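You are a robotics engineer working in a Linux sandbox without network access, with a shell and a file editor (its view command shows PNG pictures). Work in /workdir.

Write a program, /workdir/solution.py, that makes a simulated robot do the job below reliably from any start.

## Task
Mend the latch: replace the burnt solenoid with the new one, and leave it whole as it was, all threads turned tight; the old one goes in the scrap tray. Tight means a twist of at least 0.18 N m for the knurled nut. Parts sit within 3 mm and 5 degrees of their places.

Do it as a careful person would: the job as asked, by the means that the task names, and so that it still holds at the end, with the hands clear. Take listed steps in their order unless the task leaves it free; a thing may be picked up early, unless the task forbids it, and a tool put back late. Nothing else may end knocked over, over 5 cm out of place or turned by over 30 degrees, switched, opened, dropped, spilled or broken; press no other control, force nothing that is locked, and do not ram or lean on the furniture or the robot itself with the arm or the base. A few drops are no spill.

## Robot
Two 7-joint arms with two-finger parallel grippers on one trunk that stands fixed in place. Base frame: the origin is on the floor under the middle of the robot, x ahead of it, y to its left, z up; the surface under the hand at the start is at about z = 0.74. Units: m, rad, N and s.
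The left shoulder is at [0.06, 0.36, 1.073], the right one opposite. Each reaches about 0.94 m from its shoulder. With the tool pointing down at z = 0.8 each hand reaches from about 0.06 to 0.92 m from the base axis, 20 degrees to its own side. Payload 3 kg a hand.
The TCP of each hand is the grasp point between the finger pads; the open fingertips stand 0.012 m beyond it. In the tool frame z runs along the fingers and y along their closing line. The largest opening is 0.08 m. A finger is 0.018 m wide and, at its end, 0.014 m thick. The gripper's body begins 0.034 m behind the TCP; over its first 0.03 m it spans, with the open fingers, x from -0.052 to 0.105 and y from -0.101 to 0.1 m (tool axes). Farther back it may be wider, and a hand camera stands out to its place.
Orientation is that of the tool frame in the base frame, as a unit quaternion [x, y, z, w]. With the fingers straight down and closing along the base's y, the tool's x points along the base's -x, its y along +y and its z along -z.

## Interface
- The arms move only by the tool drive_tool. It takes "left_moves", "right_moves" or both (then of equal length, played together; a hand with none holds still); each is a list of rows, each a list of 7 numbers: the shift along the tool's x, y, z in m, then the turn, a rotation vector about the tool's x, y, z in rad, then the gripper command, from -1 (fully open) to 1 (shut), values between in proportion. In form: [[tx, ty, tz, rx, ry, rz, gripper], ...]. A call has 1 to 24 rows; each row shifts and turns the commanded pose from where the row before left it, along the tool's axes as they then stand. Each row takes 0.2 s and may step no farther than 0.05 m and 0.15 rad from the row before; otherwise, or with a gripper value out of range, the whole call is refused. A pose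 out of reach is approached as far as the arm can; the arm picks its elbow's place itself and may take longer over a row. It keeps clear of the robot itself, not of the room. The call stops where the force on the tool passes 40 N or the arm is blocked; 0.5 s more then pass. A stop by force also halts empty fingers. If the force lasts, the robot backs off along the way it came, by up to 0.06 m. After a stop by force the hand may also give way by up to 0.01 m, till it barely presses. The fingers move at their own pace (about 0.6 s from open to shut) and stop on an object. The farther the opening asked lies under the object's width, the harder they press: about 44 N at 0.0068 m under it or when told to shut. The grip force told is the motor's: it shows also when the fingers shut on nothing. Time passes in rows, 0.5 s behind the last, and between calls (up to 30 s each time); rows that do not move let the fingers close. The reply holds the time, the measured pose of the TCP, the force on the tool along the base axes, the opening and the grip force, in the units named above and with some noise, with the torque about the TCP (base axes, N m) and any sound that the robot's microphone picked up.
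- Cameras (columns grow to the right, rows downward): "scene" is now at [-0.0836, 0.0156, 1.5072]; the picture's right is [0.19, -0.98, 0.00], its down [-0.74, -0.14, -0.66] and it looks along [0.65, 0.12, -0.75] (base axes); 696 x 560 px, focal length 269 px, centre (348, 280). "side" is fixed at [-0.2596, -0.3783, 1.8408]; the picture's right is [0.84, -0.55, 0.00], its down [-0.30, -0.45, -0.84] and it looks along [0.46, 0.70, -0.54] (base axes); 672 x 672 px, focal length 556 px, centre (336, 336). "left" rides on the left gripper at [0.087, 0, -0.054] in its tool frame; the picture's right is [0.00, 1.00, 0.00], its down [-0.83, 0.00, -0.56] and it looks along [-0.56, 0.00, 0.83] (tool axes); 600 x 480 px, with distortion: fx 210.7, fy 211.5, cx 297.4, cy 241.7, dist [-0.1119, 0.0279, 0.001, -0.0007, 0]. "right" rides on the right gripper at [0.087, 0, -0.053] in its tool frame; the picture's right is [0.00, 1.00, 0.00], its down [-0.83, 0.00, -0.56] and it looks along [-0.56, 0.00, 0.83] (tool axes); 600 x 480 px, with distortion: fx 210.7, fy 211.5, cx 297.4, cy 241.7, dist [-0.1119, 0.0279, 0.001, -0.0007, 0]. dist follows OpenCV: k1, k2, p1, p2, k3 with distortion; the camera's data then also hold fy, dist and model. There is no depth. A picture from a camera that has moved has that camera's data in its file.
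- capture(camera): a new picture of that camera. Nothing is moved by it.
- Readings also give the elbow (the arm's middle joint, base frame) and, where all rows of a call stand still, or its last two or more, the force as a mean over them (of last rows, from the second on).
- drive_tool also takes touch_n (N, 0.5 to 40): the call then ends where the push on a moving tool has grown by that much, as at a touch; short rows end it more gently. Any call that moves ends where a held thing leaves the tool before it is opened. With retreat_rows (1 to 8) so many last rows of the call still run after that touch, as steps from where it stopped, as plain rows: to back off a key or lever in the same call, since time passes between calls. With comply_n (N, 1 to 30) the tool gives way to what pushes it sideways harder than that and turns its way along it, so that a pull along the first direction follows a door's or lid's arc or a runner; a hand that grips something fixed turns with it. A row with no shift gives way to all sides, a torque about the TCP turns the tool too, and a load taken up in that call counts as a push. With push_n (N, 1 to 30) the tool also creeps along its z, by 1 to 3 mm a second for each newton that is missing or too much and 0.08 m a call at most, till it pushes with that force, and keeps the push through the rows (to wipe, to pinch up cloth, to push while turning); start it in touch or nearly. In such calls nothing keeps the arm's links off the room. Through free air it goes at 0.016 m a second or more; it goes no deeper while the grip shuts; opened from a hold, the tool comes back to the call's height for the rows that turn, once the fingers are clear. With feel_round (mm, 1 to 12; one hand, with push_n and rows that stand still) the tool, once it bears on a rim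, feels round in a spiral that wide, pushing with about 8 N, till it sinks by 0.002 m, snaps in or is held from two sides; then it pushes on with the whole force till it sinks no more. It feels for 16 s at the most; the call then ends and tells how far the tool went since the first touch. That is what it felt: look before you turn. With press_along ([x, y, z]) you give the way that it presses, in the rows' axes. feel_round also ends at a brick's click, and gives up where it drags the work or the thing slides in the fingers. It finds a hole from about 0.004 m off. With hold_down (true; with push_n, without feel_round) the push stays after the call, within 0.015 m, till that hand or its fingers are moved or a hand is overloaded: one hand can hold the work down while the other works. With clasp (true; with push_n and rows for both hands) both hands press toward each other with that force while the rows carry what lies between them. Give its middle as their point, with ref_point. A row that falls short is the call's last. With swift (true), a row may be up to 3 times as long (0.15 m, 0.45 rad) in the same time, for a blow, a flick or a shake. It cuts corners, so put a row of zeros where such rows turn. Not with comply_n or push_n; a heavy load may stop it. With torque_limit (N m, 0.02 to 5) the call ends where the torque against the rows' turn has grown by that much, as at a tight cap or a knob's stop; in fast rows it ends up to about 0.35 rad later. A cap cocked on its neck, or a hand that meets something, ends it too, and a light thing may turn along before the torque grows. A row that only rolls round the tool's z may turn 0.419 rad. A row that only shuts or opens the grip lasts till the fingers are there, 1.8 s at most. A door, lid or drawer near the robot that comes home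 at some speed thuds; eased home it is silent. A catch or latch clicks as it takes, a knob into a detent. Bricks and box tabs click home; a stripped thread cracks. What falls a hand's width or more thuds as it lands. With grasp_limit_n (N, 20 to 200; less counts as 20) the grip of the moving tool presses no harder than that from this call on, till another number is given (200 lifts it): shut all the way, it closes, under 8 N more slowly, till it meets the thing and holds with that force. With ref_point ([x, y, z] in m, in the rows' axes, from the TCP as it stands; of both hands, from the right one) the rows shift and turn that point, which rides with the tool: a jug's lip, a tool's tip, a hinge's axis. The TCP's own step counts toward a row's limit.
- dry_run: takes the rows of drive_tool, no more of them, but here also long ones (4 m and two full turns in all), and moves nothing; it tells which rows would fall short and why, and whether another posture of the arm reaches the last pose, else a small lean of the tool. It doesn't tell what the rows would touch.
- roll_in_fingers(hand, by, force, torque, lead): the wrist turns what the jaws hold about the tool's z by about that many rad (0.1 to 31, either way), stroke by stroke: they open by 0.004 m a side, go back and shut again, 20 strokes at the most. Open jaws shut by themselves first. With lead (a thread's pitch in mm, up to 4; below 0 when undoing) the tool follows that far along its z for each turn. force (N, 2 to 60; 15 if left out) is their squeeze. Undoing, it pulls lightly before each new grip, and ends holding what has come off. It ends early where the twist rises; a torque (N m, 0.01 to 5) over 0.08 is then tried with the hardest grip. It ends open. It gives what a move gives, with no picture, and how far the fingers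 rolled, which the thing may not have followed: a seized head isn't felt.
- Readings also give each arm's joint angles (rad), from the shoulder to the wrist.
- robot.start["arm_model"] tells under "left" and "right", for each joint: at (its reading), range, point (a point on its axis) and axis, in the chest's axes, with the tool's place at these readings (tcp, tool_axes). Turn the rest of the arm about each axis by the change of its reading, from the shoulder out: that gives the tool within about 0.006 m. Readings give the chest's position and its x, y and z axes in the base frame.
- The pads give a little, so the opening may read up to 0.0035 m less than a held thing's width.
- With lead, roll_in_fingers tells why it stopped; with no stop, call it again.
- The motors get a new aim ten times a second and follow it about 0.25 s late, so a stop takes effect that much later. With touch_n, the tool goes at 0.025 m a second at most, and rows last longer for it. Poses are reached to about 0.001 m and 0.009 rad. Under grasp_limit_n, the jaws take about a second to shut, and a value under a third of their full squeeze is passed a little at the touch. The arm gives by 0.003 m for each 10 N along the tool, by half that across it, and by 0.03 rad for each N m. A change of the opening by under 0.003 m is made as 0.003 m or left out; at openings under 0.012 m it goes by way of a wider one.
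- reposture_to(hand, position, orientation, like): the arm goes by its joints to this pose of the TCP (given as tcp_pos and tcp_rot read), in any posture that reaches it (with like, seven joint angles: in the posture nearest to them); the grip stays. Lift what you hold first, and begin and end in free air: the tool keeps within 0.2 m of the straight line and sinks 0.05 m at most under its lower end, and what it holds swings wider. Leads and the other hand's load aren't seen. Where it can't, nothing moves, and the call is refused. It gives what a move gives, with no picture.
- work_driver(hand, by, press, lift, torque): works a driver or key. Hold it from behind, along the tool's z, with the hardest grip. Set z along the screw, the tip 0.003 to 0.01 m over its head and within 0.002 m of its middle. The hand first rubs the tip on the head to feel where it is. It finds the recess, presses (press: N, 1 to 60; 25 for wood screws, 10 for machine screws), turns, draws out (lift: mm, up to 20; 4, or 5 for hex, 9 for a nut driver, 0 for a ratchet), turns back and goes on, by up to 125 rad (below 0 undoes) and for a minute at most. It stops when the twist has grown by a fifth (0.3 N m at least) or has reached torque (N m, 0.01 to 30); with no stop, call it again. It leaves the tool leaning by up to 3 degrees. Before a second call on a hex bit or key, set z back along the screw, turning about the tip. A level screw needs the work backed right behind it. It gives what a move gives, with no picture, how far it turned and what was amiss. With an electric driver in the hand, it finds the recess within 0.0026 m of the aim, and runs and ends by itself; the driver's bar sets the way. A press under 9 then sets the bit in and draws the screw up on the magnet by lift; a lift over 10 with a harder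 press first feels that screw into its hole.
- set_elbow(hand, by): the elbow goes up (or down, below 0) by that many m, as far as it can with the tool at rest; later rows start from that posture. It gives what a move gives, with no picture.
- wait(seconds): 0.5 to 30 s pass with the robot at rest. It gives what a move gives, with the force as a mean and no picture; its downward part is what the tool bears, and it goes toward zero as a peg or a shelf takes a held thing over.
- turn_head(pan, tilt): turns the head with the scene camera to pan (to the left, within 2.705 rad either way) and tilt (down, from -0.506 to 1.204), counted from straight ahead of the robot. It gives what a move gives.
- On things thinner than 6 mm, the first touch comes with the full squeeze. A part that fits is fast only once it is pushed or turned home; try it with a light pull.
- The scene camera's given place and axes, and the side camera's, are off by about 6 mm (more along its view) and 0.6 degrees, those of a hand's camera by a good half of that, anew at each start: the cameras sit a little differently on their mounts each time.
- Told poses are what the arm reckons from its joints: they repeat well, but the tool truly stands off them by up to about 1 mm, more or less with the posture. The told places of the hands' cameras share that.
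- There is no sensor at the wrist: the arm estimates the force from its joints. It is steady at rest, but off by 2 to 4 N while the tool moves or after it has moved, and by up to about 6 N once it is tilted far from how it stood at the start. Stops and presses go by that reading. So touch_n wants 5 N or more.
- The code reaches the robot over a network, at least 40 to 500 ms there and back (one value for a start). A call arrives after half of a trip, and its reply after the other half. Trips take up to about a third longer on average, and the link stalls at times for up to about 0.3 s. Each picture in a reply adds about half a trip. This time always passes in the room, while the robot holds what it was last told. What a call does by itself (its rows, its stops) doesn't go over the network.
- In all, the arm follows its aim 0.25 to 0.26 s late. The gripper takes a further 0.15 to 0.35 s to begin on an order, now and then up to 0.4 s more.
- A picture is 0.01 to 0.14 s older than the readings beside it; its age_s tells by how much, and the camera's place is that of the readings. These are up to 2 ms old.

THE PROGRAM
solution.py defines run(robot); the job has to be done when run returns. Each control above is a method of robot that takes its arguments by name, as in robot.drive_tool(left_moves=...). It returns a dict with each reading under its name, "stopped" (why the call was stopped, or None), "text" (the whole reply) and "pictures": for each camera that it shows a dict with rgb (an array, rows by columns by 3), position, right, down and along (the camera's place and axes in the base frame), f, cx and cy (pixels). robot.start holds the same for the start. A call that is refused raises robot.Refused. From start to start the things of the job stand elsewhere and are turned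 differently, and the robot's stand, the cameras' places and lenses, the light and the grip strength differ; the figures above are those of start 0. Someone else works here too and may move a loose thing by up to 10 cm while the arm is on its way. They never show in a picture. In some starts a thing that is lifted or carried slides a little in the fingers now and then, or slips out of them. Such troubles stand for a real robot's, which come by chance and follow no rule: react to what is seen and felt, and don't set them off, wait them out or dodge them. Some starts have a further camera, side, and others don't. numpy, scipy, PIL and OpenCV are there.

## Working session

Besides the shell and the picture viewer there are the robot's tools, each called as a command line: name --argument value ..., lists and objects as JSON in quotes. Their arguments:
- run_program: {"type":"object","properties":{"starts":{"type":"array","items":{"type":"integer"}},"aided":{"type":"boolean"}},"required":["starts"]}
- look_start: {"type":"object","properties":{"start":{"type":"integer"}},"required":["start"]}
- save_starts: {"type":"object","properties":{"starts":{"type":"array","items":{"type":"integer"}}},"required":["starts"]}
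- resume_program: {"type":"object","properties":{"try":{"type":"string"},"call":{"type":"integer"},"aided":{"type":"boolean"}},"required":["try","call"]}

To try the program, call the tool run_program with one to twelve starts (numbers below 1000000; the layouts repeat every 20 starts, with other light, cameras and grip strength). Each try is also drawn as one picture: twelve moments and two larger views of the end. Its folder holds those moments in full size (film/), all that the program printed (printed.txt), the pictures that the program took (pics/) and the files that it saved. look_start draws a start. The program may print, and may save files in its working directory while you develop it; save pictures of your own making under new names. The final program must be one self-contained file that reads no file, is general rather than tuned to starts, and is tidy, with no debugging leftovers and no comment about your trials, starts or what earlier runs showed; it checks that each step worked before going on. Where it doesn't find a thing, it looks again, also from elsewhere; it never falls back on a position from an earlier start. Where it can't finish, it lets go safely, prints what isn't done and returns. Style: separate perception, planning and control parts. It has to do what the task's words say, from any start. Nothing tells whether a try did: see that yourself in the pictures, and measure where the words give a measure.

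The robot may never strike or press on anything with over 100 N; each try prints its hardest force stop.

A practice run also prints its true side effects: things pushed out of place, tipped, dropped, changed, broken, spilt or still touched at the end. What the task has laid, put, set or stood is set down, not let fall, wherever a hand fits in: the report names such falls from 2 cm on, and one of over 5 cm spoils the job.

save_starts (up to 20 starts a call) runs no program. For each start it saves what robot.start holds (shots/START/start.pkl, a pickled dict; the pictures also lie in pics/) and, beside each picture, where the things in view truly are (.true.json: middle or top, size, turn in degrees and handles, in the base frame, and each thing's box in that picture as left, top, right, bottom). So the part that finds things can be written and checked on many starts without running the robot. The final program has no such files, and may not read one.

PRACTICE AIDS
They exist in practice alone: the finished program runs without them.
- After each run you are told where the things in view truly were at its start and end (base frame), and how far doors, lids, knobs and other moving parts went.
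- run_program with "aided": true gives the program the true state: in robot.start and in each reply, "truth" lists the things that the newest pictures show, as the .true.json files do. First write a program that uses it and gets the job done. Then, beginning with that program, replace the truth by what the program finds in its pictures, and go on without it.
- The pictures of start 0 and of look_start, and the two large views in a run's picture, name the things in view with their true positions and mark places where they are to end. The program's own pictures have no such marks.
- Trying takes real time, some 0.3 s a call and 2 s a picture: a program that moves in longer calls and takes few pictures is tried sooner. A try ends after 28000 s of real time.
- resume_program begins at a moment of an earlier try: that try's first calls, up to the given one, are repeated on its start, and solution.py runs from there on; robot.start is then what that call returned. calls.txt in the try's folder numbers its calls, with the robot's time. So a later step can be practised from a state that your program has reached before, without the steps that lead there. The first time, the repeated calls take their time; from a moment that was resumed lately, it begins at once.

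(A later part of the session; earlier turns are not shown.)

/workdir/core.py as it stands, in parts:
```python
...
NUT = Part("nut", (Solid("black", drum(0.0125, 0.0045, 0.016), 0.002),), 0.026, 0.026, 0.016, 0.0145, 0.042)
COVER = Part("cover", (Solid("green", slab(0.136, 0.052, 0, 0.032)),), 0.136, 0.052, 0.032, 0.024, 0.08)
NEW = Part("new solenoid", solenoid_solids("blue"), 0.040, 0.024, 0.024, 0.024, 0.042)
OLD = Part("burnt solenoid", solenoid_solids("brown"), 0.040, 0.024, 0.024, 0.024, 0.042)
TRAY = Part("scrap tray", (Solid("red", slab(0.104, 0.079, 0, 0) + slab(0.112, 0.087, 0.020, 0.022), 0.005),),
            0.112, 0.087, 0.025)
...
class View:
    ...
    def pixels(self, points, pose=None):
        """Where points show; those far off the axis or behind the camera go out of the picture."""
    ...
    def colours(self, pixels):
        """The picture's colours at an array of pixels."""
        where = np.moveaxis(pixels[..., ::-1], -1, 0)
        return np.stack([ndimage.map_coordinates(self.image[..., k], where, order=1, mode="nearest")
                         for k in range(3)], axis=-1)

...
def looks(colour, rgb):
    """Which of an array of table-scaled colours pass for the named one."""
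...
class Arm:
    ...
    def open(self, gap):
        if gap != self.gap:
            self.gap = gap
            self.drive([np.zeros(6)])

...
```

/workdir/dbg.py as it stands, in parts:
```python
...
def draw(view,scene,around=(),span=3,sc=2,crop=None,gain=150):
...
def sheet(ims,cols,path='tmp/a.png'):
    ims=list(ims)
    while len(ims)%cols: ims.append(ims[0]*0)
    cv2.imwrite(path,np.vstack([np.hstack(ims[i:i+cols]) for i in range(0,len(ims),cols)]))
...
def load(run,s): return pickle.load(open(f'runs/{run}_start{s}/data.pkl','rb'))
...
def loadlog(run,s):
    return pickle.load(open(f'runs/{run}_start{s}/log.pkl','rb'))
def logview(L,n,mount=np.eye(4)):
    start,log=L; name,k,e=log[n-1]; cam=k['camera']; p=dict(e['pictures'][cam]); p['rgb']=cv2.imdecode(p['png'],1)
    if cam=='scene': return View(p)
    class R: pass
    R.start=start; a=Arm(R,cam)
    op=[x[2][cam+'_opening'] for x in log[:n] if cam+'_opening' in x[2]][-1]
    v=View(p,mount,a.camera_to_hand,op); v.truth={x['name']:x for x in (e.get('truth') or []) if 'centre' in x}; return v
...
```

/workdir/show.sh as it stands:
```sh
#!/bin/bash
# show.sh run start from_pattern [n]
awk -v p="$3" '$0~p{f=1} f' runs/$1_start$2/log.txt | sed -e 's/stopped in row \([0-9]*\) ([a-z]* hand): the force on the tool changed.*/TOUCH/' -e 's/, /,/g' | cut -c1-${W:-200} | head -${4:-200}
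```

```bash
cd /workdir; for s in 3 8; do grep -E "^(CASE|TROUBLE|!!)" runs/020_start$s/log.txt | sed "s/'name': '[a-z ]*', //; s/'size': [^]]*], //" | cut -c1-200; done
```

```text
CASE 0 nut {'centre': [0.557, -0.068, 0.748], 'yaw': -117.0, 'tilt': 180, 'foot_top_z': [0.74, 0.756]}
CASE 1 nut {'centre': [0.694, 0.001, 0.753], 'yaw': -7.0, 'tilt': 90, 'foot_top_z': [0.735, 0.771]}
CASE 2 burnt solenoid {'centre': [0.399, 0.019, 0.769], 'yaw': -79.0, 'tilt': 29, 'foot_top_z': [0.753, 0.786]}
CASE 3 burnt solenoid {'centre': [0.36, -0.077, 0.752], 'yaw': -11.0, 'tilt': 180, 'foot_top_z': [0.74, 0.764]}
CASE 4 burnt solenoid {'centre': [0.394, 0.019, 0.771], 'yaw': -84.0, 'tilt': 75, 'foot_top_z': [0.753, 0.789]}
CASE 5 burnt solenoid {'centre': [0.344, -0.001, 0.759], 'yaw': -147.0, 'tilt': 98, 'foot_top_z': [0.74, 0.778]}
CASE 6 burnt solenoid {'centre': [0.463, 0.038, 0.752], 'yaw': -35.0, 'tilt': 90, 'foot_top_z': [0.74, 0.764]}
CASE 7 new solenoid {'centre': [0.494, -0.006, 0.752], 'yaw': 95.0, 'tilt': 90, 'foot_top_z': [0.74, 0.764]}
CASE 8 new solenoid {'centre': [0.484, 0.016, 0.752], 'yaw': 60.0, 'tilt': 90, 'foot_top_z': [0.74, 0.764]}
CASE 9 new solenoid {'centre': [0.412, 0.005, 0.774], 'yaw': 146.0, 'tilt': 20, 'foot_top_z': [0.753, 0.795]}
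CASE 10 new solenoid {'centre': [0.392, -0.058, 0.76], 'yaw': -112.0, 'tilt': 17, 'foot_top_z': [0.74, 0.78]}
CASE 11 new solenoid {'centre': [0.398, 0.019, 0.765], 'yaw': -90.0, 'tilt': 90, 'foot_top_z': [0.753, 0.777]}
CASE 12 new solenoid {'centre': [0.299, 0.002, 0.752], 'yaw': -160.0, 'tilt': 180, 'foot_top_z': [0.74, 0.764]}
CASE 0 nut {'centre': [0.462, -0.119, 0.748], 'yaw': 154.0, 'tilt': 180, 'foot_top_z': [0.74, 0.756]}
CASE 1 nut {'centre': [0.308, -0.084, 0.748], 'yaw': -10.0, 'tilt': 180, 'foot_top_z': [0.74, 0.756]}
CASE 2 nut {'centre': [0.671, -0.197, 0.753], 'yaw': -32.0, 'tilt': 90, 'foot_top_z': [0.739, 0.767]}
CASE 3 nut {'centre': [0.383, -0.082, 0.798], 'yaw': -40.0, 'tilt': 90, 'foot_top_z': [0.781, 0.815]}
CASE 4 nut {'centre': [0.412, -0.098, 0.798], 'yaw': -40.0, 'tilt': 90, 'foot_top_z': [0.781, 0.815]}
CASE 5 cover {'centre': [0.445, -0.053, 0.766], 'yaw': -91.0, 'tilt': 28, 'foot_top_z': [0.74, 0.793]}
!! pick the hand met something on its way to the burnt solenoid
```

```bash
cd /workdir && cat > cases.py <<'EOF'
from dbg import *
PARTS={p.name:p for p in (NUT,COVER,NEW,OLD,TRAY)}
def getcases(run,s):
    L=loadlog(run,s); cs,edges,lf=pickle.load(open(f'runs/{run}_start{s}/cases.pkl','rb'))
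    for i,c in enumerate(cs):
        c['views']=[logview(L,n,c['mount']) for n in c['ns']]; c['high']=logview(L,c['hi'],c['mount']); c['P']=PARTS[c['part']]; c['id']=f'{s}/{i}'
    return cs
def crop(v,c,scene=(),around=(),r=60,sc=2):
    p=np.clip(v.pixels(np.array(c)).round().astype(int),r,v.size-r); h=v.hides; 
    return draw(v,list(scene),around,sc=sc,crop=(p[0]-r,p[1]-r,p[0]+r,p[1]+r))
EOF
python3 - <<'EOF'
from cases import *
cs=getcases('020',3)+getcases('020',8)
ims=[]
for c in cs[:13]+cs[13:18]:
    for v in c['views']:
        im=crop(v,c['truth'][c['part']]['centre'],r=45); cv2.putText(im,c['id'],(2,14),0,0.5,(0,255,255),1); ims.append(im)
sheet(ims,8)
EOF
./show.sh 020 3 '>> pick cover' 40 | cut -c1-170
```

```text
>> pick cover
>> locate cover
     choose_grasp right [0.0,0.0,-24.0][0.0,0.0,0.0] 0.08 True
#106 t173.0 drive r 11  [0.3997,0.0511,0.8173] [0.0,-0.2,89.5] F [0.7,0.7,0.2] Tz -0.07 o 0.08 0.0  
#107 t173.9 drive r 2  [0.3989,0.0509,0.8174] [0.0,0.3,90.0] F [2.0,0.3,-0.1] Tz -0.06 o 0.08 0.0  
#108 t174.9 drive r 2  [0.3989,0.0509,0.8175] [0.1,-0.2,89.5] F [1.4,0.2,-0.4] Tz -0.07 o 0.08 0.0  
#109 t177.3 drive r 9 {'touch_n': 8.0} [0.3985,0.0512,0.7776] [0.1,-0.2,89.5] F [0.7,0.6,0.0] Tz -0.05 o 0.08 0.0  
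#110 t179.0 drive r 1 {'grasp_limit_n': 35} [0.3985,0.0509,0.7776] [0.0,-0.2,89.5] F [0.0,-0.2,-0.7] Tz -0.01 o 0.0518 37.1  
#111 t181.6 drive r 10  [0.3987,0.0503,0.8225] [0.1,-0.1,89.5] F [1.0,0.4,-1.6] Tz -0.08 o 0.0515 37.6  
      TRUTH {'latch c': ([0.399,0.051,0.799],-90.0,0)}
#112 t183.5 drive r 7  [0.3674,0.0188,0.8377] [0.9,3.3,131.4] F [1.1,0.3,-1.0] Tz -0.06 o 0.0515 36.8  
      TRUTH {'latch c': ([0.368,0.018,0.815],-48.0,4)}
#113 t184.7 drive r 1  [0.3672,0.0188,0.8379] [0.9,3.4,131.4] F [0.9,-0.1,-0.3] Tz -0.02 o 0.0794 0.0  
      TRUTH {'latch c': ([0.181,-0.043,0.513],-113.0,53)}
#114 t185.4 drive r 1  [0.3672,0.0192,0.8702] [-0.2,0.2,131.3] F [-0.4,1.1,-0.9] Tz -0.08 o 0.0794 0.1  heard:thud 
      TRUTH {'latch c': ([0.361,-0.083,0.016],145.0,180)}
#115 t189.2 drive r 16  [0.3604,-0.0834,0.9405] [0.3,-0.2,19.0] F [0.6,0.2,-1.4] Tz -0.08 o 0.0794 0.0  
#116 capture right
      TRUTH {'burnt s': ([0.398,0.019,0.765],-90.0,0)}
>> pick burnt solenoid
>> locate burnt solenoid
     choose_grasp right [0.0,0.0,-28.0][0.0,0.0,0.0] 0.033 True
#117 t190.7 drive r 1  [0.3604,-0.0834,0.9405] [0.2,-0.3,19.1] F [0.6,-0.1,-1.5] Tz -0.08 o 0.0335 0.1  
#118 t193.4 drive r 10  [0.3981,0.0127,0.8133] [0.1,-0.1,89.7] F [1.2,0.1,-0.7] Tz -0.1 o 0.0335 0.1  
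#119 t194.4 drive r 2  [0.3987,0.0126,0.8132] [0.1,-0.2,89.5] F [1.5,-0.4,-0.8] Tz -0.06 o 0.0335 0.0  
#120 t195.3 drive r 2  [0.3987,0.0127,0.8133] [0.0,0.3,90.0] F [1.6,0.4,-1.2] Tz -0.06 o 0.0335 0.0  
#121 t197.3 drive r 7 {'touch_n': 8.0} [0.3995,0.013,0.7808] [0.0,0.3,90.0] F [1.3,-0.1,0.0] Tz -0.05 o 0.0335 0.1  
#122 t198.4 drive r 1 {'grasp_limit_n': 40} [0.3992,0.013,0.7809] [0.0,0.3,90.0] F [-0.7,0.1,-0.4] Tz -0.06 o 0.0232 38.3  
      TRUTH {'burnt s': ([0.399,0.019,0.765],-90.0,2)}
#123 t199.8 drive r 4  [0.3983,0.0133,0.7971] [0.0,0.3,90.0] F [1.5,1.2,-2.1] Tz -0.12 o 0.0232 37.9  
      TRUTH {'burnt s': ([0.398,0.019,0.782],-90.0,2)}
#124 t201.2 drive r 4  [0.4141,0.0103,0.8199] [-0.9,-2.3,109.2] F [-0.2,1.5,-1.4] Tz -0.02 o 0.0232 38.2  
      TRUTH {'burnt s': ([0.412,0.017,0.805],-71.0,3)}
#125 t202.7 drive r 1  [0.4143,0.0101,0.8204] [-1.0,-2.3,109.2] F [-0.4,0.5,-0.5] Tz -0.1 o 0.08 0.1  
      TRUTH {'burnt s': ([0.399,0.019,0.769],-79.0,29)}
#126 t203.7 drive r 2  [0.4146,0.0101,0.8696] [-0.1,0.1,109.4] F [-0.5,-0.6,-1.5] Tz -0.07 o 0.08 0.1  
#127 t206.7 drive r 12  [0.3987,0.0192,0.9402] [-0.4,-0.2,24.6] F [0.8,0.4,-0.5] Tz -0.1 o 0.08 0.1  
#128 capture right
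#129 t208.8 drive r 7  [0.3986,0.0215,0.8396] [-0.0,-0.3,-41.8] F [0.4,0.8,-0.6] Tz -0.06 o 0.08 0.0  
#130 capture right
```

View /workdir/tmp/a.png

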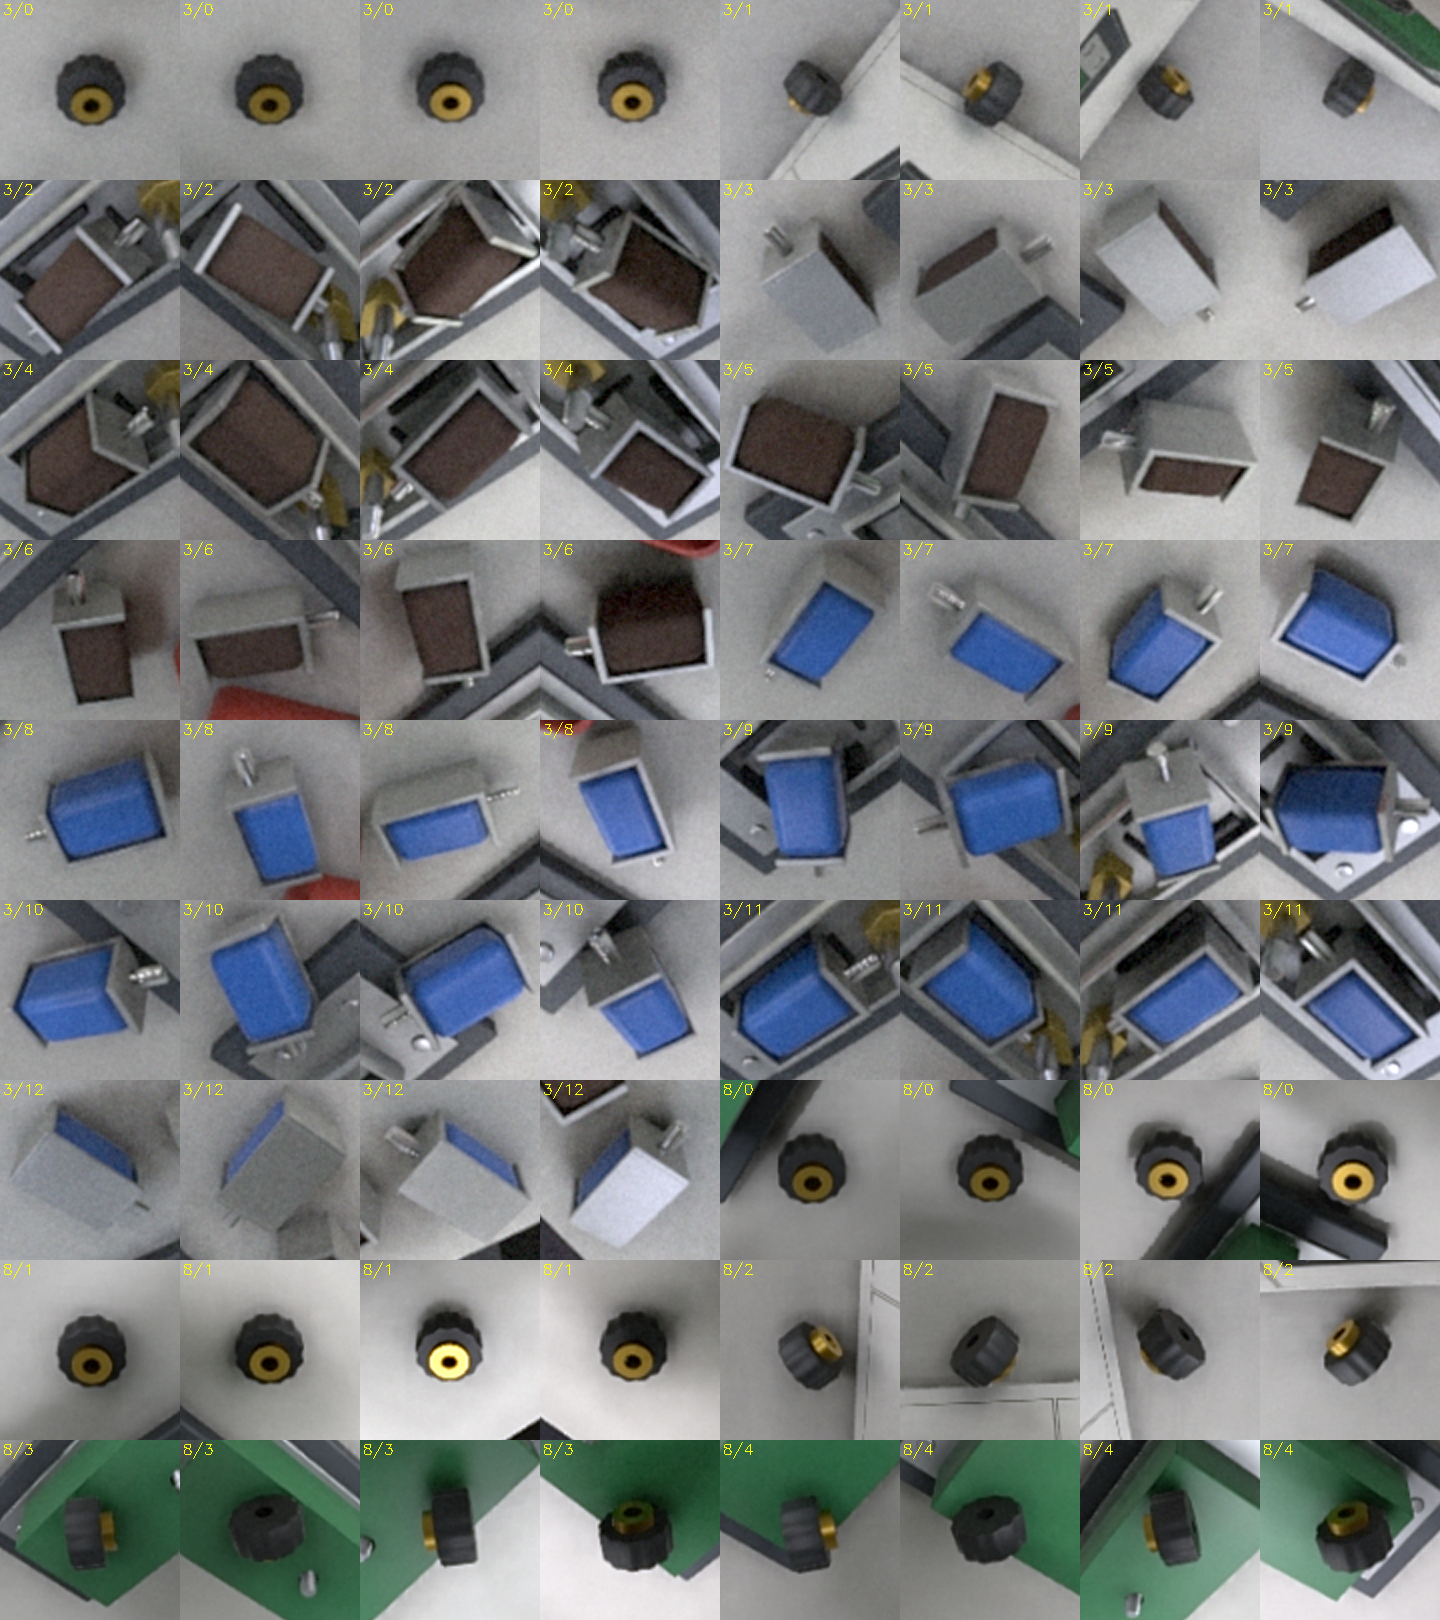

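```bash
cd /workdir && python3 - <<'EOF'
from cases import *
L=loadlog('017',0)
print(L[1][12][2]['stopped']); print(L[1][200][2]['stopped'])
cs=getcases('020',3)+getcases('020',8)
for c in cs:
    if c['part']=='nut' and c['truth']['nut']['tilt']==180:
        p=np.array(c['truth']['nut']['centre']); 
        for v in c['views']:
            r=np.array([3.5,4.5,5.5,6,6.5,7,7.5,8,9])*1e-3
            a=np.linspace(0,6.28,24)
            pts=p+np.stack([r[:,None]*np.cos(a),r[:,None]*np.sin(a),np.full((9,24),0.008)],-1)
            col=v.colours(v.pixels(pts)); print(c['id'],np.round(np.median(col[...,0]-col[...,2],axis=1),2),np.round(np.median(col[2],axis=0),2))
for c in cs:
    if c['part']=='burnt solenoid':
        for v in c['views']:
            p=v.pixels(np.array(c['truth'][c['part']]['centre'])).round().astype(int)
            w=cv2.GaussianBlur(v.image,(0,0),0.8)[p[1]-30:p[1]+30,p[0]-30:p[0]+30]; m=looks('brown',w); print(c['id'],m.sum(),np.round(np.median(w[m],axis=0),2))
EOF
```

```text
stopped in row 6 (right hand): the force on the tool changed by as much as was asked; the commanded pose now lies on the row's line, as far along as the tool got
stopped in row 4 (right hand): it sank and bears again, or is held from two sides; the commanded pose is now the measured one
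3/0 [ 0.36  0.45  0.44  0.42  0.35  0.26  0.15  0.07 -0.01] [0.62 0.49 0.18]
3/0 [0.35 0.42 0.41 0.4  0.35 0.26 0.18 0.11 0.02] [0.56 0.44 0.15]
3/0 [0.53 0.63 0.64 0.59 0.52 0.42 0.3  0.19 0.04] [0.94 0.74 0.3 ]
3/0 [0.51 0.63 0.64 0.59 0.51 0.41 0.3  0.18 0.02] [0.95 0.74 0.3 ]
8/0 [0.29 0.37 0.37 0.35 0.29 0.22 0.15 0.08 0.01] [0.47 0.37 0.11]
8/0 [0.31 0.4  0.39 0.37 0.33 0.27 0.2  0.13 0.04] [0.52 0.41 0.13]
8/0 [0.59 0.72 0.72 0.68 0.56 0.43 0.29 0.16 0.01] [1.05 0.83 0.34]
8/0 [0.75 0.93 0.92 0.89 0.75 0.59 0.4  0.23 0.04] [1.4  1.09 0.44]
8/1 [0.32 0.38 0.36 0.36 0.29 0.21 0.12 0.07 0.01] [0.47 0.36 0.1 ]
8/1 [0.35 0.45 0.44 0.41 0.35 0.27 0.17 0.09 0.03] [0.55 0.44 0.13]
8/1 [1.35 1.63 1.68 1.54 1.28 0.99 0.7  0.42 0.06] [2.55 2.09 0.94]
8/1 [0.46 0.59 0.57 0.55 0.48 0.38 0.29 0.17 0.05] [0.77 0.59 0.18]
3/2 1312 [0.36 0.29 0.27]
3/2 1733 [0.36 0.29 0.26]
3/2 1952 [0.27 0.2  0.17]
3/2 1518 [0.19 0.14 0.12]
3/3 118 [0.11 0.09 0.08]
3/3 320 [0.23 0.19 0.18]
3/3 114 [0.28 0.24 0.22]
3/3 309 [0.1  0.07 0.06]
3/4 1504 [0.27 0.2  0.19]
3/4 2197 [0.26 0.2  0.18]
3/4 1513 [0.29 0.22 0.21]
3/4 969 [0.25 0.18 0.17]
3/5 1915 [0.24 0.18 0.15]
3/5 1344 [0.29 0.22 0.2 ]
3/5 638 [0.33 0.25 0.22]
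3/5 871 [0.31 0.24 0.21]
3/6 1408 [0.25 0.19 0.17]
3/6 1094 [0.25 0.19 0.17]
3/6 1533 [0.29 0.22 0.2 ]
3/6 1311 [0.26 0.2  0.18]
```

```bash
cd /workdir; ls; wc -l src/*.py; cat build.sh; cat src/a_head.py src/b_shapes.py
```

```text
ba0.py
body.py
build.sh
cases.py
core.py
dbg.py
ed.py
fit0.py
lib0.py
mont.py
pics
runs
shots
show.sh
solution.py
src
start0
t1.py
t2.py
t3.py
t4.py
t5.py
t6.py
t7.py
t8.py
t9.py
tmp
v.py
   22 src/a_head.py
  168 src/b_shapes.py
  222 src/c_see.py
  142 src/c_see2.py
   26 src/collect.py
  162 src/d_plan.py
   10 src/d_plan0.py
  155 src/e_ctrl.py
  548 src/f_job.py
   10 src/x_common.py
   66 src/x_drop.py
   34 src/x_env.py
   35 src/x_slip.py
   59 src/z_dev.py
 1659 total
#!/bin/bash
cd /workdir
cat src/a_head.py src/b_shapes.py src/c_see.py src/c_see2.py src/d_plan.py src/e_ctrl.py src/f_job.py > core.py
if [ "$1" = final ]; then cp core.py solution.py; else cat core.py src/z_dev.py $1 > solution.py; fi
python3 -c "import solution" && wc -l core.py
"""Mend the locker latch: swap its burnt solenoid for the new one and close it again.

The file has five parts: the shapes of the things, perception (pictures to poses),
planning (poses to hand targets), control (hand targets to robot calls) and the job.
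A pose is a 4 x 4 matrix in the base frame; a thing's origin is the middle of its
underside and its x runs along its length.
"""
from dataclasses import dataclass

import cv2
import numpy as np
from scipy import ndimage
from scipy.spatial import ConvexHull
from scipy.spatial.transform import Rotation

TABLE = 0.74


class Trouble(Exception):
    """A step of the job could not be done."""


# ---------------------------------------------------------------------------
# Shapes
# ---------------------------------------------------------------------------

def shift(x=0.0, y=0.0, z=0.0, rx=0.0, ry=0.0, rz=0.0):
    """The pose made of a translation and a rotation vector."""
    pose = np.eye(4)
    pose[:3, :3] = Rotation.from_rotvec([rx, ry, rz]).as_matrix()
    pose[:3, 3] = x, y, z
    return pose


def apply(pose, points):
    return np.asarray(points) @ pose[:3, :3].T + pose[:3, 3]


def heading(pose):
    return float(np.arctan2(pose[1, 0], pose[0, 0]))


def wrapped(angle):
    return (angle + np.pi) % (2 * np.pi) - np.pi


def at_height(pose, z):
    return shift(z=z - pose[2, 3]) @ pose


def upright(pose, angle=None):
    """The pose without its lean, and with another heading if one is given."""
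    return shift(*pose[:3, 3], rz=heading(pose) if angle is None else angle)


def apart(one, other):
    """Level distance between two poses."""
    return float(np.linalg.norm(one[:2, 3] - other[:2, 3]))


class Solid:
    """A convex body of one colour, with sample points along its edges."""

    def __init__(self, colour, corners, spacing=0.0025):
        self.colour = colour
        self.corners = np.array(corners, float)
        hull = ConvexHull(self.corners)
        self.planes = np.unique(hull.equations.round(7), axis=0)
        samples = []
        for face, neighbours in enumerate(hull.neighbors):
            for opposite, other in enumerate(neighbours):
                normals = hull.equations[[face, other], :3]
                if other < face or normals[0] @ normals[1] > 0.9999:
                    continue
                a, b = self.corners[np.delete(hull.simplices[face], opposite)]
                length = np.linalg.norm(b - a)
                count = int(length / spacing)
                samples += [(a + (b - a) * (k + 0.5) / count, (b - a) / length, *normals)
                            for k in range(count)]
        self.samples = np.array(samples).reshape(-1, 4, 3)

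    def outline(self, eye):
        """Points and directions of the edges that bound the body as seen from eye."""
        facing = np.einsum("nkd,nd->nk", self.samples[:, 2:], eye - self.samples[:, 0]) > 0
        rim = self.samples[facing[:, 0] != facing[:, 1]]
        return rim[:, 0], rim[:, 1]

    def entry(self, eye, rays):
        """The multiple of each ray at which it enters the body (inf for a miss)."""
        speed = rays @ self.planes[:, :3].T
        height = self.planes[:, :3] @ eye + self.planes[:, 3]
        crossing = -height / np.where(abs(speed) < 1e-12, 1e-12, speed)
        enter = np.where(speed < 0, crossing, -np.inf).max(axis=1)
        leave = np.where(speed >= 0, crossing, np.inf).min(axis=1)
        return np.where((enter < leave) & (leave > 0), enter, np.inf)


def box(xs, ys, zs):
    return [(x, y, z) for x in xs for y in ys for z in zs]


def slab(length, width, bottom, top):
    return box((-length / 2, length / 2), (-width / 2, width / 2), (bottom, top))


def drum(radius, bottom, top, sides=32):
    angles = np.arange(sides) * 2 * np.pi / sides
    return [(radius * np.cos(a), radius * np.sin(a), z) for a in angles for z in (bottom, top)]


def rounded(length, width, bottom, top, radius):
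    """A slab with all its edges rounded."""
    ways = np.array([way for way in box(*[(-1, 0, 1)] * 3) if any(way)], float)
    ways *= radius / np.linalg.norm(ways, axis=1, keepdims=True)
    core = slab(length - 2 * radius, width - 2 * radius, bottom + radius, top - radius)
    return [np.add(corner, way) for corner in core for way in ways]


def solenoid_solids(colour):
    return (Solid(colour, rounded(0.034, 0.022, 0.002, 0.0235, 0.004), 0.002),
            Solid("steel", box((-0.020, -0.018), (-0.012, 0.012), (0, 0.024)), 0.002),
            Solid("steel", box((0.018, 0.020), (-0.012, 0.012), (0, 0.024)), 0.002))


@dataclass(frozen=True, eq=False)
class Part:
    """A loose thing. Its first solid is the one it is recognised by."""
    name: str
    solids: tuple
    length: float
    width: float
    height: float
    grasp_z: float = 0.0      # of the TCP over the underside
    jaw_gap: float = 0.0      # opening of the jaws on the way to it

    @property
    def colour(self):
        return self.solids[0].colour

    @property
    def long(self):
        """Whether its heading matters."""
        return self.length > self.width


NUT = Part("nut", (Solid("black", drum(0.0125, 0.0045, 0.016), 0.002),), 0.026, 0.026, 0.016, 0.0145, 0.042)
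COVER = Part("cover", (Solid("green", slab(0.136, 0.052, 0, 0.032)),), 0.136, 0.052, 0.032, 0.024, 0.08)
NEW = Part("new solenoid", solenoid_solids("blue"), 0.040, 0.024, 0.024, 0.024, 0.042)
OLD = Part("burnt solenoid", solenoid_solids("brown"), 0.040, 0.024, 0.024, 0.024, 0.042)
TRAY = Part("scrap tray", (Solid("red", slab(0.104, 0.079, 0, 0) + slab(0.112, 0.087, 0.020, 0.022), 0.005),),
            0.112, 0.087, 0.025)

FINGERTIP = 0.012         # beyond the TCP

# The latch's origin is on the table under its stud; its x runs from the pocket to the stud.
PLATE_Z = 0.013
STUD_Z = 0.054
LATCH_BASE = (Solid("dark", slab(0.200, 0.084, 0, 0.0097), 0.004),
              Solid("steel", slab(0.176, 0.060, 0.010, PLATE_Z), 0.004))
LATCH_RIM = Solid("steel", slab(0.128, 0.044, PLATE_Z, 0.023), 1.0)
SEAT = {NEW: shift(x=-0.038, z=PLATE_Z), OLD: shift(x=-0.038, z=PLATE_Z),
        COVER: shift(z=PLATE_Z), NUT: shift(z=PLATE_Z + COVER.height)}


def placed(solids, pose):
    """A scene is a list of (solid, pose)."""
    return [(solid, pose) for solid in solids]


def latch_scene(parts):
    """The latch with the given parts in their seats, in its own frame."""
    return placed(LATCH_BASE, np.eye(4)) + [body for part in parts for body in placed(part.solids, SEAT[part])]


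def hand_solids(opening):
    """Fingers and palm, as far as they hide things from the hand's camera.

    The hand's frame is upright: its origin is the TCP, its z runs from the fingertips to
    the wrist, and its camera looks along x.
    """
    half = opening / 2 - 0.001
    solids = [Solid("hand", box((-0.03, 0.06), (-0.11, 0.11), (0.038, 0.06)), 1.0)]
    for side in (-1, 1):
        pad = box((-0.011, 0.011), (side * half, side * (half + 0.018)), (-0.011, 0.008))
        link = (box((-0.011, 0.011), (side * (half + 0.004), side * (half + 0.021)), (0.0, 0.006))
                + box((-0.014, 0.014), (side * (half + 0.016), side * (half + 0.045)), (0.04,)))
        solids += [Solid("hand", pad, 1.0), Solid("hand", link, 1.0)]
    return solids
```

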